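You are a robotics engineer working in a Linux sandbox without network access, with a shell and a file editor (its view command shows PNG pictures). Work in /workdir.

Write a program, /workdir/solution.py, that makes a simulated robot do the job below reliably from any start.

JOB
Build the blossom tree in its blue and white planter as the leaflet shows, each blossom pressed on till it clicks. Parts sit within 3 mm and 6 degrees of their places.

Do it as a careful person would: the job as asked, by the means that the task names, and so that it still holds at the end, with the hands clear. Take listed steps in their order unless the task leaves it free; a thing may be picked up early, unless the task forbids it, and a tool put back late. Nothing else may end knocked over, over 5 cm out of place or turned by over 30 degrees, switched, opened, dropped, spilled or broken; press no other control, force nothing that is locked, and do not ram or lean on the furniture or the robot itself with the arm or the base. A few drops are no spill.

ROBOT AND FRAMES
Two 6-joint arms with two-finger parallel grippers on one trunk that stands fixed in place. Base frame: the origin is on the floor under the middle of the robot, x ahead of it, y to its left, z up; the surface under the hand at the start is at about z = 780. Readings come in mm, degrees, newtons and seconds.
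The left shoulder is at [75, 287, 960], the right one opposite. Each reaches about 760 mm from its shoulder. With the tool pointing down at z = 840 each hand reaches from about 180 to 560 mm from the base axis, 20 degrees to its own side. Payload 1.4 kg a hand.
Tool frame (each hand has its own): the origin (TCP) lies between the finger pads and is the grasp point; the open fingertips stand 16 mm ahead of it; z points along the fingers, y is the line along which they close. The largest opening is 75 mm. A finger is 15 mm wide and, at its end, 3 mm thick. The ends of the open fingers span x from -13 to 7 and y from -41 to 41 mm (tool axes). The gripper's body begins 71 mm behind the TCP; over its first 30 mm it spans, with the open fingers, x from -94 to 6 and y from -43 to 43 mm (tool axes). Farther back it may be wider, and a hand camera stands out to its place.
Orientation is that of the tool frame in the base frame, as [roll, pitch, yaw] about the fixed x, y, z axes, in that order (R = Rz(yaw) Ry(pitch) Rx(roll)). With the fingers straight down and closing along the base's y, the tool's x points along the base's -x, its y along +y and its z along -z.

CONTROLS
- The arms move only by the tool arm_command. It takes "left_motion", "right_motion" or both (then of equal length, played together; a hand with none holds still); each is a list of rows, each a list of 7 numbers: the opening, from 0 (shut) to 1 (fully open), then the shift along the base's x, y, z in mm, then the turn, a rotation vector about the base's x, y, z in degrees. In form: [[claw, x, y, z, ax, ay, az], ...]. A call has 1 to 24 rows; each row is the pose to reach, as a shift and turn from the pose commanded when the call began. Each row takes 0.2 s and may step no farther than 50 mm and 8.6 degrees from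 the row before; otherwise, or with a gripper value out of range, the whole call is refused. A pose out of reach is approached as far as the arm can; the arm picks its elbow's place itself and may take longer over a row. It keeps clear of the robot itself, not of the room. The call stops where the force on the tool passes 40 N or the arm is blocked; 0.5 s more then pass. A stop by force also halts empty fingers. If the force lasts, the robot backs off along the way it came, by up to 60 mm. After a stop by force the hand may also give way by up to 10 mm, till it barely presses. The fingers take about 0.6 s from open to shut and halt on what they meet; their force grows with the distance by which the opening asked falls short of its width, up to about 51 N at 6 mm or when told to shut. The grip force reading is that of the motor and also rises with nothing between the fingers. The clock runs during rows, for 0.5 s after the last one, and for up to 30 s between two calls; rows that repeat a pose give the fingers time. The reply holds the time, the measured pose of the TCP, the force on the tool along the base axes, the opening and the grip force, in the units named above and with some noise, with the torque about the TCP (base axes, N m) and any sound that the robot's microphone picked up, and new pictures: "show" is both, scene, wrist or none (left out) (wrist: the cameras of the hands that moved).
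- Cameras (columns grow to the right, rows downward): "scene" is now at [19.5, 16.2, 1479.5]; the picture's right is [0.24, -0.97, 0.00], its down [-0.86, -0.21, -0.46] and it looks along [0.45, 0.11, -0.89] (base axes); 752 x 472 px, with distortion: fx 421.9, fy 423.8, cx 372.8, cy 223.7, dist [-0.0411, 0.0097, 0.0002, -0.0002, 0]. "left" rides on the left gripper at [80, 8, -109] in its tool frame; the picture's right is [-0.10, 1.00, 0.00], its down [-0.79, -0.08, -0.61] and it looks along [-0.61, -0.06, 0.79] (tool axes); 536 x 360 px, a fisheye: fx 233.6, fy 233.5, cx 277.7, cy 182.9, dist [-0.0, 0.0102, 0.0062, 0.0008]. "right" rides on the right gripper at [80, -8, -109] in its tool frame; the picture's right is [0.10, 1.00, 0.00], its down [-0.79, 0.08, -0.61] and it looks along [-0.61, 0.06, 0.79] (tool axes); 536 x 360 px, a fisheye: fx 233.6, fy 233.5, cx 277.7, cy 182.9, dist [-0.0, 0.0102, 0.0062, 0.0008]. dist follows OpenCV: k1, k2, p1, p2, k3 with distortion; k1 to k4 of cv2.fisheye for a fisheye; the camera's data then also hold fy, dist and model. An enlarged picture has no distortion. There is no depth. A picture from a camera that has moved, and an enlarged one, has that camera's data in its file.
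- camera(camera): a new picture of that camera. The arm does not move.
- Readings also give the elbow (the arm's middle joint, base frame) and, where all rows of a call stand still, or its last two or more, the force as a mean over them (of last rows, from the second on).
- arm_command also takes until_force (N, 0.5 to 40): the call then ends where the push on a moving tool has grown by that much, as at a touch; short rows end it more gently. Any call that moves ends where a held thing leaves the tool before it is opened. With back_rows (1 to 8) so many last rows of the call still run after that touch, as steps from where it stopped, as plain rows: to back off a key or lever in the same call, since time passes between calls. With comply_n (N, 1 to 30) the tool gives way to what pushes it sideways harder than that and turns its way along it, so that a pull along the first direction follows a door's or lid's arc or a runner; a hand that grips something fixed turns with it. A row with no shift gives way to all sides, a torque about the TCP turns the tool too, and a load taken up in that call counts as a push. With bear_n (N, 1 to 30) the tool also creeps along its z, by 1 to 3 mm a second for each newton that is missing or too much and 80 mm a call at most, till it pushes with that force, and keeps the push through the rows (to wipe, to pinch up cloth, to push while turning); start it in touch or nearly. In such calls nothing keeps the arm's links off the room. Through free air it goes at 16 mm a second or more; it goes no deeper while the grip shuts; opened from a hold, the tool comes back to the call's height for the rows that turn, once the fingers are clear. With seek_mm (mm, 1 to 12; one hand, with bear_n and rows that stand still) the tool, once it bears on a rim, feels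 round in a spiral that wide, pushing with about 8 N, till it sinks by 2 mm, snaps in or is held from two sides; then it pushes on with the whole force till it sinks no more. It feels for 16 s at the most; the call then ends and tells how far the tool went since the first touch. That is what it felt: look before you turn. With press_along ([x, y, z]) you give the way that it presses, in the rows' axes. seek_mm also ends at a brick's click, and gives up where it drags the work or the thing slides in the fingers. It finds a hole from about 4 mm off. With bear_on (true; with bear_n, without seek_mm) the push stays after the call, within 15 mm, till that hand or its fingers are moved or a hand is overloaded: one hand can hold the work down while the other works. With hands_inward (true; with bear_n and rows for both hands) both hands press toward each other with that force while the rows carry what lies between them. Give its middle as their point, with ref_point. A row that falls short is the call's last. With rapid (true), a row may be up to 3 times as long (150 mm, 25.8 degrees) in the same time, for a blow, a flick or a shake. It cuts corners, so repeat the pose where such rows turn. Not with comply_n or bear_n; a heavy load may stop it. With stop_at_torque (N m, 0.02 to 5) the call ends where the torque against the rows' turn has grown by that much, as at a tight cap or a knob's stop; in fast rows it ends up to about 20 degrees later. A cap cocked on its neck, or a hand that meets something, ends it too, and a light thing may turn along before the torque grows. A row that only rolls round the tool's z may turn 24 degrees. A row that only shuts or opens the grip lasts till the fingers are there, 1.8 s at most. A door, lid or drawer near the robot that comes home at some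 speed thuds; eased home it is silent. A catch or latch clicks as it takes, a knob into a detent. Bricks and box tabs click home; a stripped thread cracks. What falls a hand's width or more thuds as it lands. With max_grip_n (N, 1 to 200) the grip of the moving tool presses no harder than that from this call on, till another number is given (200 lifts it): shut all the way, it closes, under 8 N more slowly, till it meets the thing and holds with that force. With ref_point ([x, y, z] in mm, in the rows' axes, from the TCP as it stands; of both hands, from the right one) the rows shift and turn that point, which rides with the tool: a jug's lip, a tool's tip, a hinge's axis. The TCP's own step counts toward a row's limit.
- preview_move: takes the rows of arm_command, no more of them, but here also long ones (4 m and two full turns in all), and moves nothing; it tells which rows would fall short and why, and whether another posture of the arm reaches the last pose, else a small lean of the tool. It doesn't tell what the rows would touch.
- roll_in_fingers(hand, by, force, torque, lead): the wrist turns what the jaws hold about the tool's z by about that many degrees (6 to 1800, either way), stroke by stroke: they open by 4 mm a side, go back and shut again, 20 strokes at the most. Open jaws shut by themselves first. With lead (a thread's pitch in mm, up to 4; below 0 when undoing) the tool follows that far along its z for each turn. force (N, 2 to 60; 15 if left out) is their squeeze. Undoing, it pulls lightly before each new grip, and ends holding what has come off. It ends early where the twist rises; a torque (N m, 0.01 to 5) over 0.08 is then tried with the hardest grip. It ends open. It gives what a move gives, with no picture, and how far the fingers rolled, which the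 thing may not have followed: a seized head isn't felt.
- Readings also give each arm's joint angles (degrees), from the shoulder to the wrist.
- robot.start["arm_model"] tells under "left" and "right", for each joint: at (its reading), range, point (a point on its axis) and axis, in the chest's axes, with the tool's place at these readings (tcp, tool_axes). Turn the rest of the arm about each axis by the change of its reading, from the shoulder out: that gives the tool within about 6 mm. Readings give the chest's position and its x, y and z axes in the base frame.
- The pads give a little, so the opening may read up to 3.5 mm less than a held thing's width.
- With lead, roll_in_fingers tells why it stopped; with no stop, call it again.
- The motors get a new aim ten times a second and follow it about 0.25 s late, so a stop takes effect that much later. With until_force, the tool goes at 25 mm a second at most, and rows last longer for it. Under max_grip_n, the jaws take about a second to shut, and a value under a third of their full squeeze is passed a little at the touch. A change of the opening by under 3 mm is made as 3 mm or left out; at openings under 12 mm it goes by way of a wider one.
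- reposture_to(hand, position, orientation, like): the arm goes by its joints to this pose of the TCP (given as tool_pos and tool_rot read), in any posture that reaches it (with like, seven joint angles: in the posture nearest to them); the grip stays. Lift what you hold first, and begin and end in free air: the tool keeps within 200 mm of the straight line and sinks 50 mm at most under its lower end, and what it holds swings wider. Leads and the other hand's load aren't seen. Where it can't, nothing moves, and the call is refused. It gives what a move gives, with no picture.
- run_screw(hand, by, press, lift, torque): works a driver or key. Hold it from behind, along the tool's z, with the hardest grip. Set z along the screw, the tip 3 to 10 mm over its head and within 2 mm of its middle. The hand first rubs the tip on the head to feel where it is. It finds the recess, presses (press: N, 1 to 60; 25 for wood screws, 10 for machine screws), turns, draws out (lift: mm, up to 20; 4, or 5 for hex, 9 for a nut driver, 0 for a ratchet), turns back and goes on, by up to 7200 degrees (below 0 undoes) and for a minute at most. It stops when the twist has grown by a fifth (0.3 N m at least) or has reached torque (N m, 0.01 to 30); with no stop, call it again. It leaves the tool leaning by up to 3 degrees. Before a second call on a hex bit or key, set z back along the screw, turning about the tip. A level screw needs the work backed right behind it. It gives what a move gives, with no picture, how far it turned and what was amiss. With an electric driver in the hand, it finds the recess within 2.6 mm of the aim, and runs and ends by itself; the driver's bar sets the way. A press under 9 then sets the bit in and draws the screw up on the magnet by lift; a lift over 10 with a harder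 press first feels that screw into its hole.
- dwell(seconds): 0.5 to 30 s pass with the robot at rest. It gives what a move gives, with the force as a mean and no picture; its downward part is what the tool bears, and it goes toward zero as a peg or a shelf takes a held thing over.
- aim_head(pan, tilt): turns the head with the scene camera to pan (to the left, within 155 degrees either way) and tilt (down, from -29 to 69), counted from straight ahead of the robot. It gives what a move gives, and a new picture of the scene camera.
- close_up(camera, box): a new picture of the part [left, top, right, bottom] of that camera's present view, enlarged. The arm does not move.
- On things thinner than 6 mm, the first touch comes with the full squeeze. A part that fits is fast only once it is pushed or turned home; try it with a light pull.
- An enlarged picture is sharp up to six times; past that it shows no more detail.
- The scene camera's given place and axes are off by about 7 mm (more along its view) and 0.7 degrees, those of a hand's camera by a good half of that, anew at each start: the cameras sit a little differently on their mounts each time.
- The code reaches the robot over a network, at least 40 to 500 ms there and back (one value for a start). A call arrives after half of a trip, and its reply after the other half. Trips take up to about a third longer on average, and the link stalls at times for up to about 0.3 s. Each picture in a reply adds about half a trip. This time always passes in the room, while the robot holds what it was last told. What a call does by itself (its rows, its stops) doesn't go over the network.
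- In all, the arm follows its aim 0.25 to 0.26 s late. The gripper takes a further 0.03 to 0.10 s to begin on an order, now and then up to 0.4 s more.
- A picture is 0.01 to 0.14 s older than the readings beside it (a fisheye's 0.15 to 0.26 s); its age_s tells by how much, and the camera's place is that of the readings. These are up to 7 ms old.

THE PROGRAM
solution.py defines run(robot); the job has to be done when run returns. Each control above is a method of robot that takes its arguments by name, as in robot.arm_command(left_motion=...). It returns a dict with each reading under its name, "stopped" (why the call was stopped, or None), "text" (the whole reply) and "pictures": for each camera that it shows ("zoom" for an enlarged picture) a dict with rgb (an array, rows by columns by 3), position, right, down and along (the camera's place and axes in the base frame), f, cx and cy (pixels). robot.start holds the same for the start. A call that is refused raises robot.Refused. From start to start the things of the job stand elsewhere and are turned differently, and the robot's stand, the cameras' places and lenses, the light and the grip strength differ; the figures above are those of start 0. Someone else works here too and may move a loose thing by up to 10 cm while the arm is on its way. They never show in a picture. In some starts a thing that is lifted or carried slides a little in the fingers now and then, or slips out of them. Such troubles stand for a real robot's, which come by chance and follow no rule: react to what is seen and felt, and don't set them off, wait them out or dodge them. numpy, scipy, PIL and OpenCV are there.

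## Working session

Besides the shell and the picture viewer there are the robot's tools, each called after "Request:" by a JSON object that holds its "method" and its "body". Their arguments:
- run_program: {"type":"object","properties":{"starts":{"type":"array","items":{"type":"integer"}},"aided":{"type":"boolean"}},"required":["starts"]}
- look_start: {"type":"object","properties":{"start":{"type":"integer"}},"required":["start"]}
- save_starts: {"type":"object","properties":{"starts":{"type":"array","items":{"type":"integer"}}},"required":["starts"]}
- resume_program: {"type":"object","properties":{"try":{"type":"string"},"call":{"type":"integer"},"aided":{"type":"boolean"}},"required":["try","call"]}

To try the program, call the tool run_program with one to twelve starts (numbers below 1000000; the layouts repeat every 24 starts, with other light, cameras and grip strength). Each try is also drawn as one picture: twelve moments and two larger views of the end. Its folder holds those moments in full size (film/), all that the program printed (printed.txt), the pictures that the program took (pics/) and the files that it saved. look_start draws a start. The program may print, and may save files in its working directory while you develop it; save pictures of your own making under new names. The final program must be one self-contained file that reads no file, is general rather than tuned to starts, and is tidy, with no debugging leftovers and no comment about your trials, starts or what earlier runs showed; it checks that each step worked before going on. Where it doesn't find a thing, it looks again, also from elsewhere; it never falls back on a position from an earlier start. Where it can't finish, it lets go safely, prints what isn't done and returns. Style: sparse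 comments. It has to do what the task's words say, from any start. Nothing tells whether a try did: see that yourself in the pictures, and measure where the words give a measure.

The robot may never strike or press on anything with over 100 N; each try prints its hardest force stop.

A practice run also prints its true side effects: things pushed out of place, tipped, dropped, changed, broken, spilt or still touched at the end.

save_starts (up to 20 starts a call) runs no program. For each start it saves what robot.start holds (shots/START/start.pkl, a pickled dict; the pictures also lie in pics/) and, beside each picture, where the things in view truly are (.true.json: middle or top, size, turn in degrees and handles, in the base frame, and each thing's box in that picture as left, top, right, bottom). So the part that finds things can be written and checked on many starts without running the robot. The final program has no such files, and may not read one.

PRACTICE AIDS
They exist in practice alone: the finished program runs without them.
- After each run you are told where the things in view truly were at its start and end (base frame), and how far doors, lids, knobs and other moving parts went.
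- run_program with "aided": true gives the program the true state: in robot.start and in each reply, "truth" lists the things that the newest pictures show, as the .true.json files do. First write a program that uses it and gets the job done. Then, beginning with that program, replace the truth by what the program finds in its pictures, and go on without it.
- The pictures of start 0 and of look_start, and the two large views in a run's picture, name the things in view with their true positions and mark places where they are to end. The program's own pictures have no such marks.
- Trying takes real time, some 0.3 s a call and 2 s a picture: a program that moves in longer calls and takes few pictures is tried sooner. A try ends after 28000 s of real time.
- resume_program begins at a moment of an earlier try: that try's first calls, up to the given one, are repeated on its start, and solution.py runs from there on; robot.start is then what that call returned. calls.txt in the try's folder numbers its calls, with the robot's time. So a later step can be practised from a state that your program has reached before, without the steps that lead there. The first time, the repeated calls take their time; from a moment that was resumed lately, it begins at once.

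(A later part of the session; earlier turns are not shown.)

```bash
cd /workdir/dev; cat src/a_geom.py src/b_parts.py src/c_vision.py
```

```text
"""Builds the blossom tree: plate, trunk, envelope, two branches and six blossoms.

Every part has a model. Their poses and the errors of the arms and cameras are kept in one belief that is fitted
to the pictures, and each move is planned from that belief. Lengths are in mm, angles in degrees.
"""
import contextlib
import functools
import itertools

import cv2
import numpy as np
from scipy.spatial import ConvexHull
from scipy.spatial.transform import Rotation

TABLE = 780.0
X, Y, UP = np.eye(3)


# ---------------------------------------------------------------- geometry

def vec(*values):
    return np.array(values, float)


def norm(v):
    return np.linalg.norm(v, axis=-1)


def dot(u, v):
    return (u * v).sum(-1)


def unit(v):
    return v / np.maximum(norm(v), 1e-12)[..., None]


def turn(rotvec):
    rotvec = np.asarray(rotvec, float)
    matrices = Rotation.from_rotvec(np.radians(rotvec).reshape(-1, 3)).as_matrix()
    return matrices.reshape(rotvec.shape + (3,))


def turn_of(R):
    return np.degrees(Rotation.from_matrix(R.reshape(-1, 3, 3)).as_rotvec()).reshape(R.shape[:-1])


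def about(axis, angle):
    return turn(np.asarray(angle, float)[..., None] * axis)


def angle_about(axis, u, v):
    return np.degrees(np.arctan2(dot(axis, np.cross(u, v)), dot(u, v) - dot(u, axis) * dot(v, axis)))


def rotate(R, v):
    return (R @ v[..., None])[..., 0]


def frame(R=np.eye(3), p=(0, 0, 0)):
    p = np.asarray(p, float)
    T = np.zeros(np.broadcast_shapes(R.shape[:-2], p.shape[:-1]) + (4, 4))
    T[..., :3, :3], T[..., :3, 3], T[..., 3, 3] = R, p, 1
    return T


def shift(x, y, z):
    return frame(p=(x, y, z))


def spin(angle):
    return frame(about(UP, angle))


def inv(T):
    back = np.swapaxes(T[..., :3, :3], -1, -2)
    return frame(back, -rotate(back, T[..., :3, 3]))


def apply(T, points):
    return np.asarray(points, float) @ np.swapaxes(T[..., :3, :3], -1, -2) + (T[..., None, :3, 3] if T.ndim > 2 else T[:3, 3])


def moved(T, by):
    return frame(T[..., :3, :3], T[..., :3, 3] + by)


def gap(A, B):
    """The shift and the turn, in base axes, that take pose B to pose A."""
    turned = turn_of(A[..., :3, :3] @ np.swapaxes(B[..., :3, :3], -1, -2))
    return np.concatenate([A[..., :3, 3] - B[..., :3, 3], turned], -1)


def yaw_of(T):
    return np.degrees(np.arctan2(T[..., 1, 0], T[..., 0, 0]))


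def tilt_of(T):
    return np.degrees(np.arccos(np.clip(T[..., 2, 2], -1, 1)))


def wrap(angle):
    return (angle + 180) % 360 - 180


def ramp(x, low, high):
    return np.clip((x - low) / (high - low), 0, 1)


def square_to(axis):
    return unit(np.cross(axis, Y if abs(axis[1]) < 0.95 else X))


def box(low, high):
    return np.array([[x, y, z] for x in (low[0], high[0]) for y in (low[1], high[1])
                     for z in (low[2], high[2])], float)


def ring(centre, radius, axis=UP, sides=12):
    return centre + radius * about(axis, np.arange(sides) * 360 / sides) @ square_to(axis)


def lathe(x, y, profile, sides=12):
    return np.vstack([ring(vec(x, y, z), r, sides=sides) for z, r in profile])


def egg(radii):
    levels = np.radians([-75, -45, -20, 0, 20, 45, 75])
    return lathe(0, 0, zip(np.sin(levels), np.cos(levels)), 14) * radii


def limb(*nodes):
    """Convex pieces of a tube through nodes (x, y, z, radius)."""
    nodes = np.asarray(nodes, float)
    along = unit(np.diff(nodes[:, :3], axis=0))
    axes = unit(np.vstack([along[:1], along[1:] + along[:-1], along[-1:]]))
    rings = [ring(node[:3], node[3], axis) for node, axis in zip(nodes, axes)]
    return [np.vstack(pair) for pair in zip(rings, rings[1:])]


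class Shape:
    """A union of convex pieces, given as lists by colour; plain pieces hide and block but are not looked for."""

    def __init__(self, grain=5.0, accuracy=0.2, margin=0.0, **pieces):
        self.accuracy, self.margin = accuracy, margin
        self.colours = np.array([colour for colour, group in pieces.items() for _ in group])
        pieces = [piece for group in pieces.values() for piece in group]
        self.points = np.vstack(pieces)
        self.first = np.cumsum([0] + [len(p) for p in pieces])
        self.low, self.high = self.points.min(0), self.points.max(0)
        self.middle, self.radius = (self.low + self.high) / 2, norm(self.high - self.low) / 2
        self.centres = np.array([(p.min(0) + p.max(0)) / 2 for p in pieces])
        self.radii = np.array([norm(p - c).max() for p, c in zip(pieces, self.centres)])
        hulls = [ConvexHull(p) for p in pieces]
        faces = [np.unique(hull.equations.round(5), axis=0) for hull in hulls]
        most = max(map(len, faces))
        self.planes = np.array([f[np.arange(most) % len(f)] for f in faces])
        skin = [self.points]
        for hull, radius in zip(hulls, self.radii):
            n = int(2 * radius / grain) + 1
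            mix = np.array([(i, j, n - i - j) for i in range(n + 1) for j in range(n + 1 - i)]) / n
            skin.append((mix @ hull.points[hull.simplices]).reshape(-1, 3))
        skin = np.vstack(skin)
        skin = skin[np.argsort(-norm(skin - self.middle))]
        self.skin = skin[np.unique(np.floor(skin / grain), axis=0, return_index=True)[1]]

    def hits(self, origin, directions):
        """Distance along each ray to each piece (inf where it misses)."""
        to = self.centres - origin
        ahead = directions @ to.T
        ray, piece = np.nonzero(dot(to, to) - ahead ** 2 < self.radii ** 2)
        planes = self.planes[piece]
        slope = np.einsum('ijk,ik->ij', planes[..., :3], directions[ray])
        t = -(planes[..., :3] @ origin + planes[..., 3]) / np.where(np.abs(slope) < 1e-9, 1e-9, slope)
        enter = np.where(slope < 0, t, -np.inf).max(1)
        leave = np.where(slope >= 0, t, np.inf).min(1)
        out = np.full(ahead.shape, np.inf)
        met = (enter < leave) & (enter > 0)
        out[ray[met], piece[met]] = enter[met]
        return out

    def distance(self, points, far):
        """The least distance from the points to the shape, at most far and negative inside."""
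        points = points[((points > self.low - far) & (points < self.high + far)).all(1)]
        for centre, radius, planes in zip(self.centres, self.radii, self.planes):
            near = points[norm(points - centre) < radius + max(far, 0)]
            if len(near):
                far = min(far, (near @ planes[:, :3].T + planes[:, 3]).max(1).min())
        return far


# ---------------------------------------------------------------- models of the parts and of the gripper

def twig_ends(pins):
    return [lathe(x, y, [(z - 7.1, 3.0), (z - 3.0, 5.2), (z, 5.2)]) for x, y, z in pins]


def pin_pieces(pins):
    return [lathe(x, y, [(z, 2.0), (z + 5.2, 2.0), (z + 6.7, 1.6), (z + 7.7, 0.7)]) for x, y, z in pins]


def socket_piece(x, y, z):
    return np.vstack([box((-7.6, -7.6, -16.6), (7.6, 7.6, 0)), box((-5, -5, -23.7), (5, 5, -16.6))]) + (x, y, z)


def branch_shape(main, twig, pins):
    stub = lathe(0, 0, [(0, 7.6), (16.5, 6.9)])
    return Shape(brown=[stub] + limb(*main) + limb(*twig) + twig_ends(pins), gold=pin_pieces(pins),
                 plain=[box((-4, -4, -BRANCH_PEG), (4, 4, 0))])


def finger_shape(side):
    sections = [(16, -1.9, 3.4, 0.2, 2.1, 0.5, 0.4, 1, 1), (13, -6.1, 7, 0, 3.6, 1.1, 1.4, 1.9, 2),
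                (0, -18.3, 6.3, 0.1, 6, 3, 1.4, 3.4, 4.6), (-18, -35.1, 6.1, 1.3, 11.6, 3.7, 1.9, 4.1, 8.6),
                (-40, -58.4, 5.1, 2.4, 21.8, 5.8, 1.7, 8, 18.2), (-62, -61, 6.1, 3.2, 29.1, 5, 3.1, 20, 23.6)]
    rings = [np.array([[x0, y0, z], [x1, y0, z], [x0 + c0, y1, z], [x1 - c1, y1, z], [x0, y0 + e0, z], [x1, y0 + e1, z]])
             for z, x0, x1, y0, y1, c0, c1, e0, e1 in sections]
    pieces = [np.vstack(pair) * (1, side, 1) for pair in zip(rings, rings[1:])]
    return Shape(5.0, 0.6, black=pieces[:-1], plain=[pieces[-1], box((-96, 4, -66), (-55, 35, -41)) * (1, side, 1)])


SOIL, RIM, MOSS = 46.0, 52.0, 8.0
TRUNK_PEG, BRANCH_PEG, PIN = 28.0, 15.5, 7.7
RACK_TOP, BOARD_TOP = 38.0, 8.0
HOLE, SLOT, STONE = vec(-25, 0, 0), vec(42, -27, 0), vec(14.8, 9.4, 0)
SOCKETS = [vec(-46, 0, 55.5), vec(64, 0, 83.8)]
TRUNK_PINS = [vec(-18, 0, 122.2), vec(28, 0, 140.2)]
LONG_PINS = [vec(-72, 0, 36), vec(-26, -20, 48)]
SHORT_PINS = [vec(48.2, 3.8, 34), vec(8.2, -32.2, 33.8)]
STEM = [(0.7, 0, 10, 12.6), (-2.9, 0, 28.2, 11.5), (7.4, 0, 53.7, 9.7), (20, 0, 80.6, 7.7), (19.1, 0, 108, 5.9),
        (28.2, 0, 134.7, 3.9)]
LONG_LIMB = [(3.8, 0, 11.4, 6.1), (-22.1, 0, 24.1, 5.2), (-48.9, 3.8, 22.3, 4.3), (-72.1, -0.3, 30.2, 3.5)]
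SHORT_LIMB = [(-4.1, -0.5, 11.5, 6.3), (24.6, 4, 21.2, 4.7), (48.3, 3.8, 28.1, 3.5)]
LONG_TWIG = [(-21.8, 1.4, 23.2, 5.3), (-24.2, -12, 31, 3.5), (-26, -20.1, 42.3, 3)]
SHORT_TWIG = [(2.5, 0.1, 13.4, 4.4), (6.2, -17.9, 18.7, 3.8), (8.3, -32.3, 27.7, 3)]

PLANTER = Shape(
    8.0,
    blue=[box((*low, RIM - 4.8), (*high, RIM)) for low, high in (
        ((-77, -52), (77, -42.6)), ((-77, 42.6), (77, 52)), ((-77, -52), (-67.3, 52)), ((67.3, -52), (77, 52)))],
    plain=[box((-75, -50, 0), (75, 50, SOIL - 1))])
PLATE = Shape(
    8.0,
    green=[box((*low, 0), (*high, MOSS)) for low, high in (
        ((-66, -41), (-33.5, 41)), ((-16.5, -22.8), (66, 41)), ((-66, 8.5), (66, 41)), ((-66, -41), (26.3, -8.5)),
        ((-66, -41), (66, -31.2)), ((57.7, -41), (66, 41)), ((-66, -22.8), (66, -8.5)))],
    grey=[lathe(*STONE[:2], [(MOSS, 12.5), (20, 13.2), (31, 12.6), (37, 10), (41, 4)])])
TRUNK = Shape(
    brown=[lathe(0, 0, [(0, 18.1), (13.3, 13.1)])] + limb(*STEM)
    + limb((21.6, 0, 93.5, 5.1), (-3.9, 0, 103.3, 3.8), (-18, 0, 116.5, 3))
    + limb((-4.8, 0, 22.2, 7.9), (-27.1, 0, 26.4, 6.7), (-46.1, 0, 33.1, 5.5))
    + limb((8.9, 0, 52, 6.9), (37.1, 0, 54.4, 6.3), (64.5, 0, 61.3, 5.5))
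    + [socket_piece(*at) for at in SOCKETS] + twig_ends(TRUNK_PINS),
    gold=pin_pieces(TRUNK_PINS), plain=[box((-7, -7, -TRUNK_PEG), (7, 7, 0))])
ENVELOPE = Shape(red=[box((-14, -2.5, 0), (14, 2.5, 56))])
LONG = branch_shape(LONG_LIMB, LONG_TWIG, LONG_PINS)
SHORT = branch_shape(SHORT_LIMB, SHORT_TWIG, SHORT_PINS)
BLOSSOM = Shape(
    4.0,
    yellow=list(apply(spin(72 * np.arange(5)) @ frame(about(Y, -7.7), (9.25, 0, 15.5)), egg((7.37, 6.95, 3.84)))),
    orange=[egg((4.05, 4.05, 3.2)) + (0, 0, 17.6)], green=[lathe(0, 0, [(0, 5.64), (14, 7.37)])])
RACK = Shape(50.0, plain=[box((-130, -100, 0), (130, 100, 8)), box((-52, 33, 0), (127, 77, RACK_TOP)),
                          box((-57, -67, 0), (62, -23, RACK_TOP)), box((80, 41, 0), (120, 69, 48))])
STAND = Shape(100.0, margin=6.0,
              white=[np.vstack([box((-210, -97, 0), (210, -92, 3)), box((-210, 42, 262), (210, 47, 265))])],
              plain=[np.vstack([box((-210, -92, 0), (210, 97, 1)), box((-210, 45, 260), (210, 97, 262))])])

DEPTH = {PLATE: RIM - SOIL, TRUNK: TRUNK_PEG, ENVELOPE: 16.0, LONG: BRANCH_PEG, SHORT: BRANCH_PEG, BLOSSOM: PIN}

FINGERS = [finger_shape(1), finger_shape(-1)]
PALM = Shape(12.0, plain=[box((-94, -46, -90), (7, 46, -61)), lathe(-44, 0, [(-200, 30), (-88, 30)]),
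                          box((-94, -20, -114), (-60, 20, -85)), box((70, -21, -131), (98, 21, -101))]
             + limb((-20, 0, -120, 10), (80, 0, -117, 12)))


# ---------------------------------------------------------------- pictures

class Body:
    """Something posed relative to a parent. With a slot in the belief, that pose is uncertain."""

    def __init__(self, local=np.eye(4), parent=None, shape=None, name=''):
        self.local, self.parent, self.shape, self.name = local, parent, shape, name
        self.slot = None

    @property
    def pose(self):
        return self.local if self.parent is None else self.parent.pose @ self.local

    @property
    def middle(self):
        return apply(self.pose, self.shape.middle)

    @property
    def root(self):
        """The lowest part of the stack that this one is built on."""
        return self if self.parent is None or self.parent.shape is None else self.parent.root

    def rides_on(self, other):
        return self is other or (self.parent is not None and self.parent.rides_on(other))

    def twists(self, point):
        """Shift of the point (mm) and turn (radians), in base axes, for each error term."""
        pose = self.pose
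        axes = np.radians(pose[:3, :3].T)
        return np.block([[pose[:3, :3], np.cross(axes, point - pose[:3, 3]).T], [np.zeros((3, 3)), axes.T]])

    def correct(self, error):
        self.local = self.local @ frame(turn(error[3:]), error[:3])


def camera_pose(picture):
    axes = np.array([picture['right'], picture['down'], picture['along']], float).T
    return frame(turn(turn_of(axes)), picture['position'])


class View(Body):
    """A picture that rides on a camera; its axes are right, down and along."""

    def __init__(self, picture, camera, camera_as_read):
        super().__init__(inv(camera_as_read) @ camera_pose(picture), camera)
        self.rgb = np.asarray(picture['rgb'], np.float32)
        self.f = vec(picture['f'], picture.get('fy', picture['f']))
        self.centre = vec(picture['cx'], picture['cy'])
        self.fisheye = picture.get('model') == 'fisheye'
        self.dist = picture.get('dist')
        self.size = vec(self.rgb.shape[1], self.rgb.shape[0])

    def stretch(self, xy):
        k, r2 = self.dist, np.minimum(dot(xy, xy), 3)[..., None]
        if self.fisheye:
            return 1 + r2 * (k[0] + r2 * (k[1] + r2 * (k[2] + r2 * k[3])))
        return 1 if k is None else 1 + r2 * (k[0] + r2 * (k[1] + r2 * k[4]))

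    def pixels(self, local):
        if self.fisheye:
            xy = unit(local[..., :2]) * np.arctan2(norm(local[..., :2]), local[..., 2])[..., None]
        else:
            xy = local[..., :2] / np.maximum(local[..., 2:], 1.0)
        return xy * self.stretch(xy) * self.f + self.centre

    def project(self, points):
        return self.pixels(apply(inv(self.pose), points))

    def slopes(self, points):
        """Change of each point's pixel for a mm along each base axis."""
        points = np.asarray(points)[..., None, :]
        return (self.project(points + 0.1 * np.eye(3)) - self.project(points)) * 10

    def scale(self, point):
        """Pixels per mm at the point."""
        return self.f[0] / norm(point - self.pose[:3, 3])

    def rays(self, uv):
        seen = xy = (np.asarray(uv, float) - self.centre) / self.f
        for _ in range(0 if self.dist is None else 6):
            xy = seen / self.stretch(xy)
        r = norm(xy)[..., None]
        local = np.concatenate([unit(xy) * np.sin(r), np.cos(r)] if self.fisheye else [xy, np.ones_like(r)], -1)
        return unit(local) @ self.pose[:3, :3].T

    def on_level(self, uv, z):
        rays, eye = self.rays(uv), self.pose[:3, 3]
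        return eye + rays * (z - eye[2]) / np.minimum(rays[..., 2:], -1e-3)

    def inside(self, uv, margin=0):
        return ((uv >= margin) & (uv <= self.size - 1 - margin)).all(-1)

    def sample(self, uv):
        uv = uv.astype(np.float32)
        return cv2.remap(self.rgb, uv[..., 0], uv[..., 1], cv2.INTER_LINEAR, borderMode=cv2.BORDER_REPLICATE)


def share_seen(eye, points, scene):
    """The share of the points that nothing of the scene hides from the eye."""
    free = np.ones(len(points), bool)
    for other in scene:
        back = inv(other.pose)
        t = other.shape.hits(apply(back, eye), unit(points - eye) @ back[:3, :3].T)
        free &= t.min(1) > norm(points - eye) - 1.5
    return free.mean() if len(points) else 0.0


def likeness(rgb, colour):
    """How much each pixel looks like the colour, from 0 to 1."""
    r, g, b = (rgb[..., i] + 3 for i in range(3))
    rg, gb = (r - g) / (r + g), (g - b) / (g + b)
    if colour == 'blue':
        return ramp((b - r) / (b + r), 0.08, 0.22) * ramp(-gb, 0.03, 0.10)
    if colour == 'green':
        return ramp(-rg, 0.04, 0.13) * ramp(gb, 0.10, 0.22)
    if colour == 'red':
        return ramp(rg, 0.28, 0.42)
    if colour == 'yellow':
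        return ramp(gb, 0.42, 0.58) * ramp(rg, -0.03, 0.02) * ramp(rg, 0.34, 0.26)
    if colour == 'orange':
        return ramp(rg, 0.22, 0.32) * ramp(gb, 0.2, 0.35)
    if colour == 'gold':
        return ramp(gb, 0.30, 0.48) * ramp(rg, -0.03, 0.03)
    if colour == 'brown':
        return ramp(rg - gb, -0.09, -0.02) * ramp(rg, 0.04, 0.09) * ramp(rg, 0.36, 0.28) * ramp(g, 125, 90)
    if colour == 'black':
        return ramp(g, 125, 85) * ramp(np.abs(rg), 0.17, 0.11) * ramp(np.abs(gb), 0.24, 0.16)
    if colour == 'white':
        return ramp(b, 50, 150) * ramp(np.abs(rg), 0.13, 0.08) * ramp(np.abs(gb), 0.18, 0.11)
    return ramp(np.abs(rg), 0.11, 0.06) * ramp(np.abs(gb), 0.19, 0.12)


def outline(view, thing, scene, spacing=6):
    """The thing's visible colour borders: points in its frame, pixels, outward normals and colours."""
    shape = thing.shape
    local = apply(inv(view.pose) @ thing.pose, shape.points)
    flat = view.pixels(local)
    found = [np.zeros((0, 4))]
    for i, colour in enumerate(shape.colours):
        span = slice(shape.first[i], shape.first[i + 1])
        if colour == 'plain' or local[span, 2].min() < 15:
            continue
        a = cv2.convexHull((local[span, :2] / local[span, 2:]).astype(np.float32), returnPoints=False)[:, 0] + span.start
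        b = np.roll(a, -1)
        ends = np.r_[0, np.cumsum(norm(flat[b] - flat[a]))]
        at = np.arange(spacing / 2, ends[-1], max(spacing, ends[-1] / 150))
        side = np.searchsorted(ends, at) - 1
        found.append(np.c_[a[side], b[side], (at - ends[side]) / np.diff(ends)[side], np.full(len(at), i)])
    found = np.vstack(found)
    a, b, piece = found[:, [0, 1, 3]].T.astype(int)
    part = found[:, 2:3]
    point = local[a] * (1 - part) + local[b] * part
    uv = view.pixels(point)
    normal = unit(view.pixels(point + 0.1 * unit(local[b] - local[a])) - uv) @ np.array([[0, -1], [1, 0]])
    colours = shape.colours[piece]
    keep = np.nonzero(view.inside(uv, 4))[0]
    rays, eye = view.rays(uv + 1.5 * normal), view.pose[:3, 3]
    for other in [thing] + [o for o in scene if o is not thing]:
        back = inv(other.pose)
        t = other.shape.hits(apply(back, eye), rays[keep] @ back[:3, :3].T)
        alike = (colours[keep][:, None] == other.shape.colours) | (other is thing and 'black' in colours)
        keep = keep[~((t < norm(point[keep])[:, None] - 1.5) | (alike & np.isfinite(t))).any(1)]
    own = shape.points[a] * (1 - part) + shape.points[b] * part
    return own[keep], uv[keep], normal[keep], colours[keep]


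class Edges:
    """Candidate picture edges across the outline of one thing in one view, within reach (mm) of it."""

    def __init__(self, view, thing, scene, reach):
        self.view, self.thing = view, thing
        self.scale = view.scale(thing.middle)
        self.points, self.uv, self.normal, colours = outline(view, thing, scene, np.clip(2 * self.scale, 3, 6))
        self.count = len(self.uv)
        if not self.count:
            return
        reach = int(np.clip(reach * self.scale, 3, 30))
        t = np.arange(-reach - 4, reach + 5)
        line = self.uv[:, None] + t[:, None] * self.normal[:, None]
        side = self.normal[:, None, ::-1] * [1.5, -1.5]
        rgb = (view.sample(line - side) + view.sample(line) + view.sample(line + side)) / 3
        like = np.zeros(rgb.shape[:2], np.float32)
        for colour in set(colours):
            like[colours == colour] = likeness(rgb[colours == colour], colour)
        step = norm(rgb[:, 2:] - rgb[:, :-2])
        before, here, after = step[:, 2:-4], step[:, 3:-3], step[:, 4:-2]
        inner = (like[:, :-8] + like[:, 1:-7] + like[:, 2:-6]) / 3
        outer = (like[:, 6:-2] + like[:, 7:-1] + like[:, 8:]) / 3
        peak = (here >= before) & (here > after)
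        self.score = peak * ramp(here, 4, 30) ** 0.5 * np.clip(inner - outer + 0.25 * inner * ramp(here, 25, 70), 0, 1)
        self.offset = t[4:-4] + np.clip((after - before) / np.maximum(2 * (2 * here - before - after), 1e-6), -0.5, 0.5)

    def match(self, width):
        """Pixels from each outline point to its best edge within about width (mm), and that edge's weight."""
        now = dot(self.view.project(apply(self.thing.pose, self.points)) - self.uv, self.normal)
        miss = self.offset - now[:, None]
        weight = self.score / (1 + (miss / max(1.0, width * self.scale)) ** 2) ** 2
        best = weight.argmax(1)[:, None]
        return np.take_along_axis(miss, best, 1)[:, 0], np.take_along_axis(weight, best, 1)[:, 0]

    def support(self):
        """The share of the outline that the picture bears out."""
        return float(np.mean(self.match(0.7)[1] > 0.15))

    def evidence(self, width):
        """Information matrix and vector for the thing's twist about its middle, capped by the model's accuracy."""
        miss, weight = self.match(width)
        points = apply(self.thing.pose, self.points)
        slope = rotate(self.view.slopes(points), self.normal)
        rows = np.c_[slope, np.cross(points - self.thing.middle, slope)]
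        weighted = rows.T * weight / max(0.6, width * self.scale / 2) ** 2
        floor = np.diag(np.repeat([1, 1 / self.thing.shape.radius], 3) * self.thing.shape.accuracy) ** 2
        cap = np.linalg.inv(np.eye(6) + weighted @ rows @ floor)
        return cap @ weighted @ rows, cap @ weighted @ miss


def find_shift(view, things, scene, reach, maps=None):
    """The picture shift, up to reach pixels, that best lays the things' outlines on their colours, and its score."""
    step = max(1, int(round(min(reach / 24, 1.2 * view.scale(things[0].middle)))))
    n = int(reach / step) + 1
    maps = {} if maps is None else maps
    total, count = np.zeros((2 * n + 1, 2 * n + 1), np.float32), 0
    for thing in things:
        _, uv, normal, colours = outline(view, thing, scene, max(3, 3 * step))
        for colour in set(colours):
            if (colour, step, n) not in maps:
                small = cv2.resize(view.rgb, None, fx=1 / step, fy=1 / step, interpolation=cv2.INTER_AREA)
                like = cv2.GaussianBlur(likeness(small, colour), (0, 0), 1.0)
                maps[colour, step, n] = cv2.copyMakeBorder(like, *[n + 4] * 4, cv2.BORDER_REPLICATE)
            for sign in (1, -1):
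                at = (uv[colours == colour] + 0.5) / step - 0.5 - sign * 1.5 * normal[colours == colour]
                for u, v in np.round(at).astype(int) + 4:
                    total += sign * maps[colour, step, n][v:v + 2 * n + 1, u:u + 2 * n + 1]
        count += len(uv)
    v, u = np.mgrid[-n:n + 1, -n:n + 1]
    total = total / max(count, 10) * (1 - 0.15 * (u ** 2 + v ** 2) / n ** 2)
    best = np.unravel_index(total.argmax(), total.shape)
    return vec(u[best], v[best]) * step, float(total[best])
```

```bash
cd /workdir/dev; cat src/d_arm.py src/e_belief.py src/f_rig.py
```

```text
# ---------------------------------------------------------------- arm geometry

JOINTS = [0, 1, 3, 4, 5, 6]


class Arm:
    """Kinematics of one arm. Postures and poses may come in stacks."""

    def __init__(self, start, side):
        model = start['arm_model'][side]
        chest = frame(np.array(start['chest axes'], float).T, start['chest position'])
        self.at = np.array(model['at'])[JOINTS]
        self.low, self.high = np.array(model['range'])[JOINTS].T
        self.points = apply(chest, np.array(model['point'])[JOINTS])
        self.axes = unit(np.array(model['axis'])[JOINTS] @ chest[:3, :3].T)
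        self.home = frame(turn(turn_of(chest[:3, :3] @ np.array(model['tool_axes']).T)), apply(chest, model['tcp']))

    def links(self, q):
        """How each link has moved from the model's posture."""
        R = about(self.axes, q - self.at)
        T = frame(R, self.points - rotate(R, self.points))
        for i in range(1, 6):
            T[..., i, :, :] = T[..., i - 1, :, :] @ T[..., i, :, :]
        return T

    def tool(self, q):
        return self.links(q)[..., 5, :, :] @ self.home

    def pivots(self, q):
        T = self.links(q)
        return rotate(T[..., :3, :3], self.points) + T[..., :3, 3]

    def twists(self, q, point):
        """Shift of the point (mm) and turn (radians) for a degree of each joint."""
        axes = np.radians(rotate(self.links(q)[:, :3, :3], self.axes))
        return np.vstack([np.cross(axes, point - self.pivots(q)).T, axes.T])

    def solve(self, pose):
        """The elbow-up posture for a tool pose; nan where it is too far."""
        p, a = self.points, self.axes
        side = a[1]
        wrist = p[5] + a[5] * dot(p[4] - p[5], a[5])
        motion = pose @ inv(self.home)
        target = rotate(motion[..., :3, :3], wrist) + motion[..., :3, 3] - p[0]
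        swing = angle_about(a[0], wrist - p[0], target)
        back = about(a[0], -swing)
        R = back @ motion[..., :3, :3]
        pointing = R @ a[5]
        lean = np.degrees(np.arcsin(np.clip(pointing @ side, -1, 1)) - np.arcsin(a[5] @ side))
        lean = lean * np.sign(np.cross(a[4], a[5]) @ side)
        pitch = angle_about(side, about(a[4], lean) @ a[5], pointing)
        roll = angle_about(a[5], side, about(a[4], -lean) @ about(side, -pitch) @ R @ side)
        reach = rotate(back, target) + p[0] - about(side, pitch) @ (wrist - p[3]) - p[1]
        upper, fore = p[2] - p[1], p[3] - p[2]
        cosine = (norm(reach) ** 2 - upper @ upper - fore @ fore) / (2 * norm(upper) * norm(fore))
        elbow = np.degrees(np.arccos(np.clip(cosine, -1, 1))) - angle_about(side, upper, fore)
        shoulder = angle_about(side, upper + about(side, elbow) @ fore, reach)
        q = wrap(self.at + np.stack([swing, shoulder, elbow, pitch - shoulder - elbow, lean, roll], -1))
        return np.where(np.abs(cosine)[..., None] < 1, q, np.nan)

    def room(self, q):
        """Degrees left to the nearest joint limit; the elbow counts as at its limit when nearly straight."""
        low = np.maximum(self.low, [-180, -180, 16, -180, 15, -180])
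        high = np.minimum(self.high, [180, 180, 180, 180, 165, 180])
        return np.nan_to_num(np.minimum(q - low, high - q), nan=-99).min(-1)


# ---------------------------------------------------------------- the belief

class Tool(Body):
    """A hand's true tool frame: the read posture plus each joint's fixed offset and its changing slack."""

    SLACK = 0.35

    def __init__(self, arm):
        super().__init__()
        self.arm, self.read, self.errors = arm, arm.at, np.zeros(12)

    @property
    def offset(self):
        return self.errors[:6] + self.errors[6:]

    def twists(self, point):
        return np.tile(self.arm.twists(self.read + self.offset, point), 2)

    def correct(self, error):
        self.errors = self.errors + error
        self.local = self.arm.tool(self.read + self.offset)


class Belief:
    """A Kalman filter over the poses of bodies. Spreads are in mm and degrees."""

    def __init__(self):
        self.bodies, self.cov = [], np.zeros((0, 0))

    def add(self, body, spread, axes=np.eye(3)):
        """Takes the body in, or forgets what was known of it."""
        if body.slot is None:
            body.slot = slice(len(self.cov), len(self.cov) + len(spread))
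            self.cov = np.pad(self.cov, (0, len(spread)))
            self.bodies.append(body)
        self.cov[body.slot] = self.cov[:, body.slot] = 0
        self.loosen(body, spread, axes)
        return body

    def loosen(self, body, spread, axes=np.eye(3)):
        noise = np.diag(np.asarray(spread, float))
        if not isinstance(body, Tool):
            noise = np.kron(np.eye(2), body.pose[:3, :3].T @ axes) @ noise
        self.cov[body.slot, body.slot] += noise @ noise.T

    def drive(self, tool, posture):
        """Moves a tool to a new reading; a joint's slack is forgotten as that joint travels."""
        travel = np.abs(posture - tool.read)
        keep = np.r_[np.ones(6), np.exp(-travel / 25 - 0.12 * ramp(travel, 0.05, 1.0))]
        self.cov[tool.slot] *= keep[:, None]
        self.cov[:, tool.slot] *= keep
        self.loosen(tool, tool.SLACK * np.sqrt(1 - keep ** 2))
        tool.read = posture
        tool.correct(tool.errors * (keep - 1))

    def sensitivity(self, body, point):
        out = np.zeros((6, len(self.cov)))
        while body is not None:
            if body.slot is not None:
                out[:, body.slot] = body.twists(point)
            body = body.parent
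        return out

    def between(self, body, other, point):
        return self.sensitivity(body, point) - self.sensitivity(other, point)

    def doubt(self, body, other, point):
        """Covariance of the point on the body as seen from the other body."""
        rows = self.between(body, other, point)[:3]
        return rows @ self.cov @ rows.T

    def attach(self, body, parent):
        """Lets the body ride on another parent from now on."""
        pose, change = body.pose, np.eye(len(self.cov))
        change[body.slot] = np.linalg.solve(body.twists(pose[:3, 3]), self.between(body, parent, pose[:3, 3]))
        self.cov = change @ self.cov @ change.T
        body.parent, body.local = parent, pose if parent is None else inv(parent.pose) @ pose

    def correct(self, error):
        for body in self.bodies:
            body.correct(error[body.slot])

    def observe(self, rows, miss, spread):
        gain = self.cov @ rows.T @ np.linalg.inv(rows @ self.cov @ rows.T + np.diag(np.square(spread)))
        self.cov = self.cov - gain @ rows @ self.cov
        self.correct(gain @ miss)

    def assume(self, body, other, pose, spread):
        """Takes as known that the body has about this pose in the other's frame, within spreads along its axes."""
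        base = np.eye(4) if other is None else other.pose
        local = np.kron(np.diag([1, np.degrees(1)]), base[:3, :3].T)
        rows = local @ self.between(body, other, body.pose[:3, 3])
        self.observe(rows, gap(pose, inv(base) @ body.pose), spread)

    def save(self):
        return self.cov.copy(), [dict(vars(body)) for body in self.bodies]

    def restore(self, saved):
        self.cov = saved[0].copy()
        for body, state in zip(self.bodies, saved[1]):
            vars(body).update(state)

    def align(self, view, group, scene):
        """Brings a doubtful group of things near its place in the picture."""
        point = np.mean([thing.middle for thing in group], 0)
        rows = view.slopes(point).T @ self.between(group[0], view, point)[:3]
        doubt, scale = np.sqrt(np.linalg.eigvalsh(rows @ self.cov @ rows.T)[-1]), view.scale(point)
        if doubt > 1.2 * scale:
            miss, score = find_shift(view, group, scene, min(3.5 * doubt, 45 * scale))
            if score > 0.2:
                self.observe(rows, miss, [max(1.5 * scale, 1.5)] * 2)

    def refine(self, pairs, scene):
        total, cov = np.zeros(len(self.cov)), self.cov
        for reach, width in ((6, 3), (3.5, 1.5), (2, 0.7), (1.5, 0.4)):
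            edges = [e for e in (Edges(view, thing, scene, reach) for view, thing in pairs) if e.count >= 8]
            for _ in range(3):
                matrix, vector = np.zeros_like(cov), np.zeros_like(total)
                for e in edges:
                    rows = self.between(e.thing, e.view, e.thing.middle)
                    a, b = e.evidence(width)
                    matrix += rows.T @ a @ rows
                    vector += rows.T @ b
                cov = np.linalg.solve(np.eye(len(cov)) + self.cov @ matrix, self.cov)
                step = cov @ (vector + matrix @ total) - total
                self.correct(step)
                total += step
        self.cov = (cov + cov.T) / 2
        return {(e.view, e.thing): e.support() for e in edges}

    def fit(self, views, things, scene):
        """Fits the belief to the pictures. Gives each visible thing's best support; poor fits change nothing."""
        pairs = [(view, thing) for view in views for thing in things if len(outline(view, thing, scene)[0]) >= 6]
        saved, result = self.save(), {thing: 0.0 for _, thing in pairs}
        while pairs:
            for view, root in dict.fromkeys((view, thing.root) for view, thing in pairs):
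                self.align(view, [t for v, t in pairs if v is view and t.root is root], scene)
            support = self.refine(pairs, scene)
            pairs = [pair for pair in support if support[pair] >= POOR]
            if len(pairs) == len(support):
                for view, thing in pairs:
                    result[thing] = max(result[thing], support[view, thing])
                break
            self.restore(saved)
        return result


# ---------------------------------------------------------------- hands, cameras and plain moves

OPEN = 75.0
POOR = 0.4
LAG = vec(0.45, 1.3, 0.8, 1.1, 0.65, 0.6)
RUN_UP = vec(0.7, 1.4, 1.5, 1.8, 1.8, 1.5)
STIFFNESS = vec(80, 80, 80, 10, 10, 10)
PARK = vec(-20, -20, 100, 50, 90, 0)


class Trouble(Exception):
    """A step did not work."""


def paced(start, end, rows):
    """Evenly eased steps from start (left out) to end."""
    part = (1 - np.cos(np.pi * np.arange(1, rows + 1) / rows)) / 2
    return start + part[:, None] * (end - start)


class Camera(Body):
    """A camera on its mount; lens is its whole picture, for aiming enlargements."""

    def __init__(self, name, picture, parent, mount_as_read):
        super().__init__(inv(mount_as_read) @ camera_pose(picture), parent, name=name)
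        self.nominal, self.mount_as_read = self.local, mount_as_read
        self.lens = self.view(picture)

    def view(self, picture):
        return View(picture, self, self.mount_as_read @ self.nominal)


class Hand:
    def __init__(self, start, side, belief):
        self.side, self.belief, self.arm = side, belief, Arm(start, side)
        self.tool = belief.add(Tool(self.arm), [1.5] * 6 + [Tool.SLACK] * 6)
        self.fingers = [Body(parent=self.tool, shape=shape, name='finger') for shape in FINGERS]
        self.palm = Body(parent=self.tool, shape=PALM)
        self.limbs = [Body(shape=Shape(30.0, plain=limb((*a, 48), (*b, 48))))
                      for a, b in zip(self.arm.points[1:4], self.arm.points[2:5])]
        self.held = self.camera = None
        self.read(start)
        self.camera = Camera(side, start['pictures'][side], self.tool, self.arm.tool(self.q))
        belief.add(self.camera, [3, 3, 3, 0.3, 0.3, 0.3])
        self.aim, self.opening = self.q, self.width
        self.sense, self.bias, self.lag = np.zeros(6), np.zeros(6), LAG.copy()
        self.lesson, self.trust = (self.q, self.sense), np.zeros(6)

    def read(self, reply):
        """Takes in the readings; the finer tool position sharpens the rounded joint angles."""
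        q = np.array(reply[self.side + '_joint angles'])[JOINTS]
        place = self.arm.tool(q)[:3, 3]
        rows = self.arm.twists(q, place)[:3]
        self.q = q + rows.T @ np.linalg.solve(rows @ rows.T + 1.5 * np.eye(3), reply[self.side + '_tool_pos'] - place)
        self.width = reply[self.side + '_gripper_width']
        self.force = np.array(reply[self.side + '_wrist_force'])
        self.belief.drive(self.tool, self.q)
        for finger, sign in zip(self.fingers, (1, -1)):
            finger.local = shift(0, sign * self.width / 2, 0)
        for body, link in zip(self.limbs, self.arm.links(self.q)[1:]):
            body.local = link
        if self.camera:
            self.camera.mount_as_read = self.arm.tool(self.q)

    @property
    def pose(self):
        return self.tool.pose

    @property
    def bodies(self):
        return self.fingers + [self.palm] + self.limbs

    def posture(self, pose):
        """The readings at which the tool truly has this pose."""
        return self.arm.solve(pose) - self.tool.offset

    def reached(self, q):
        return self.arm.tool(q + self.tool.offset)

    def learn(self, path):
        """Corrects the joints' leads by how far they ended from the end of a free move."""
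        ran = ((path[-1] - path) * self.sense).max(0) > 0.5 * RUN_UP
        miss = np.clip(self.q - path[-1], -1.5, 1.5) * ran
        self.trust *= np.exp(-np.abs(self.q - self.lesson[0]).max() / 12) * (self.sense == self.lesson[1])
        self.bias = self.bias - 0.7 * miss / (1 + self.trust)
        self.lag = np.clip(self.lag - 0.15 * miss * self.sense / (1 + self.trust), 0.5 * LAG, 1.6 * LAG)
        self.lesson, self.trust = (self.q, self.sense), np.minimum(self.trust + 0.7 * ran, 1.5)


class Rig:
    """The robot, the belief and the known things around."""

    def __init__(self, robot):
        self.robot, self.belief, self.things, self.clicks = robot, Belief(), [], 0
        start = robot.start
        self.hands = [Hand(start, side, self.belief) for side in ('left', 'right')]
        neck = camera_pose(start['pictures']['scene'])
        self.head = Camera('scene', start['pictures']['scene'], Body(neck), neck)
        self.belief.add(self.head, [6, 6, 8, 0.6, 0.6, 0.6])

    @property
    def scene(self):
        return self.things + [body for hand in self.hands for body in hand.bodies]

    def other(self, hand):
        return self.hands[hand is self.hands[0]]

    def call(self, name, **arguments):
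        try:
            reply = getattr(self.robot, name)(**arguments)
        except self.robot.Refused as refusal:
            raise Trouble(f'{name} was refused: {refusal}') from None
        self.clicks += 'snap' in str(reply.get('heard'))
        if 'left_tool_pos' in reply:
            for hand in self.hands:
                hand.read(reply)
        return reply

    def aim_head(self, pan, tilt):
        picture = self.call('aim_head', pan=pan, tilt=tilt)['pictures']['scene']
        self.head.parent.local = self.head.mount_as_read = camera_pose(picture)
        self.belief.loosen(self.head, [0.5, 0.5, 0.5, 0.1, 0.1, 0.1])
        self.head.lens = self.head.view(picture)
        return self.head.lens

    def glance(self, camera):
        return camera.view(self.call('camera', camera=camera.name)['pictures'][camera.name])

    def zoom(self, camera, point, radius):
        """An enlarged picture of a ball around the point, or None where that is out of view."""
        lens = camera.lens
        uv = lens.project(point)
        if not lens.inside(uv, 5):
            return None
        half = np.clip(lens.f[1] * np.arctan(radius / norm(point - lens.pose[:3, 3])), lens.size[1] / 12, 165)
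        half = half * (np.ones(2) if lens.fisheye else lens.size / lens.size[1])
        uv = np.clip(uv, half, lens.size - half)
        reply = self.call('close_up', camera=camera.name, box=np.r_[uv - half, uv + half].round(1).tolist())
        return camera.view(reply['pictures']['zoom'])

    def look(self, cameras, point, radius, things):
        views = [view for view in (self.zoom(camera, point, radius) for camera in cameras) if view]
        return self.belief.fit(views, things, self.scene)

    def play(self, hand, aims, **options):
        """Sends the arm's aim through these postures, in steps that a row allows."""
        path = [hand.aim]
        for aim in aims:
            step = gap(hand.arm.tool(aim), hand.arm.tool(path[-1]))
            count = int(max(norm(step[:3]) / 42, norm(step[3:]) / 7.5)) + 1
            path.extend(np.linspace(path[-1], aim, count + 1)[1:])
        for first in range(1, len(path), 24):
            part = np.array(path[first:first + 24])
            rows = np.c_[np.full(len(part), hand.opening / OPEN), gap(hand.arm.tool(part), hand.arm.tool(hand.aim))]
            reply = self.call('arm_command', **{hand.side + '_motion': rows.round(4).tolist()}, **options)
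            hand.aim = part[-1]
            if reply['stopped']:
                hand.aim, hand.sense = hand.q, np.zeros(6)
                raise Trouble(f'the {hand.side} arm stopped: {reply["stopped"]}')

    def anchor(self, hand):
        """Sets the arm's aim anew, in free air."""
        pose = hand.arm.tool(hand.q)
        self.call('reposture_to', hand=hand.side, position=pose[:3, 3].tolist(), like=np.insert(hand.q, 2, 0).tolist(),
                  orientation=Rotation.from_matrix(pose[:3, :3]).as_euler('xyz', degrees=True).tolist())
        hand.aim, hand.sense = hand.arm.solve(pose), np.zeros(6)

    def follow(self, hand, path, free=True):
        """Moves through postures; each joint's aim leads by the lag that its friction causes."""
        if not np.isfinite(path).all():
            raise Trouble(f'the {hand.side} arm cannot reach that far')
        aims, whole = [], np.vstack([hand.q, path])
        for q, step in zip(path, np.diff(whole, axis=0)):
            hand.sense = np.where(np.abs(step) > 0.01, np.sign(step), hand.sense)
            aims.append(q + hand.lag * hand.sense * (np.abs(whole - whole[0]).max(0) > 0.05) + hand.bias)
        self.play(hand, aims + [aims[-1], aims[-1], path[-1] + hand.bias])
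        if free:
            hand.learn(whole)

    def swing(self, hand, *postures, pace=35):
        """Moves by the joints through the postures, at about pace mm a row."""
        path = [hand.q]
        for q in postures:
            step = gap(hand.arm.tool(q), hand.arm.tool(path[-1]))
            length = max(norm(step[:3]), 6 * norm(step[3:]), 5 * np.abs(q - path[-1]).max())
            path.extend(paced(path[-1], q, int(1.3 * length / pace) + 3))
        self.follow(hand, np.array(path[1:]))

    def slide(self, hand, pose, pace=12, free=True):
        """Moves the tool along a straight line."""
        start, step = hand.pose, gap(pose, hand.pose)
        steps = paced(0, step, int(1.3 * max(norm(step[:3]), 6 * norm(step[3:])) / pace) + 3)
        self.follow(hand, hand.posture(frame(turn(steps[:, 3:]) @ start[:3, :3], start[:3, 3] + steps[:, :3])), free)

    def approach(self, hand, pose, point, away):
        """Comes to the pose from about the point's shift away, so that every joint ends a steady run, as it can be repeated."""
        goal = hand.posture(pose)
        if not np.isfinite(goal).all():
            raise Trouble(f'the {hand.side} arm cannot reach that far')
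        runs = np.stack(np.meshgrid(*[[-1.7, -1, 1, 1.7]] * 6), -1).reshape(-1, 6) * RUN_UP
        shifts = runs @ hand.arm.twists(goal, point)[:3].T
        along = shifts @ unit(away)
        cost = 3 * norm(shifts - along[:, None] * unit(away)) + np.abs(along - norm(away)) + norm(runs)
        run = runs[np.argmin(cost + 30 * (runs[:, 1] > 0) + 2 * (runs * hand.sense > 0).sum(1))]
        back = paced(hand.q, goal + run, int(np.abs((goal + run - hand.q) / RUN_UP).max() / 1.5) + 3)
        self.follow(hand, np.vstack([back, back[-1:], np.linspace(goal + run, goal, 8)[1:]]))

    def push(self, hand, point, force):
        """Pushes with the force at the point, from where the arm stands."""
        rows = hand.arm.twists(hand.q, point)[:3] / np.radians(1) / 1000
        lead = np.degrees(rows.T @ force / STIFFNESS)
        hand.sense = np.sign(lead)
        self.play(hand, hand.q + hand.bias + vec(0.4, 0.7, 1, 1, 1)[:, None] * (lead + 0.7 * hand.lag * np.clip(lead, -1, 1)))

    def relax(self, hand):
        self.play(hand, [hand.q + hand.bias] * 2)

    def jaws(self, hand, opening, **options):
        hand.opening = float(np.clip(opening, 0, OPEN))
        self.play(hand, [hand.aim] * 3, **options)
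```

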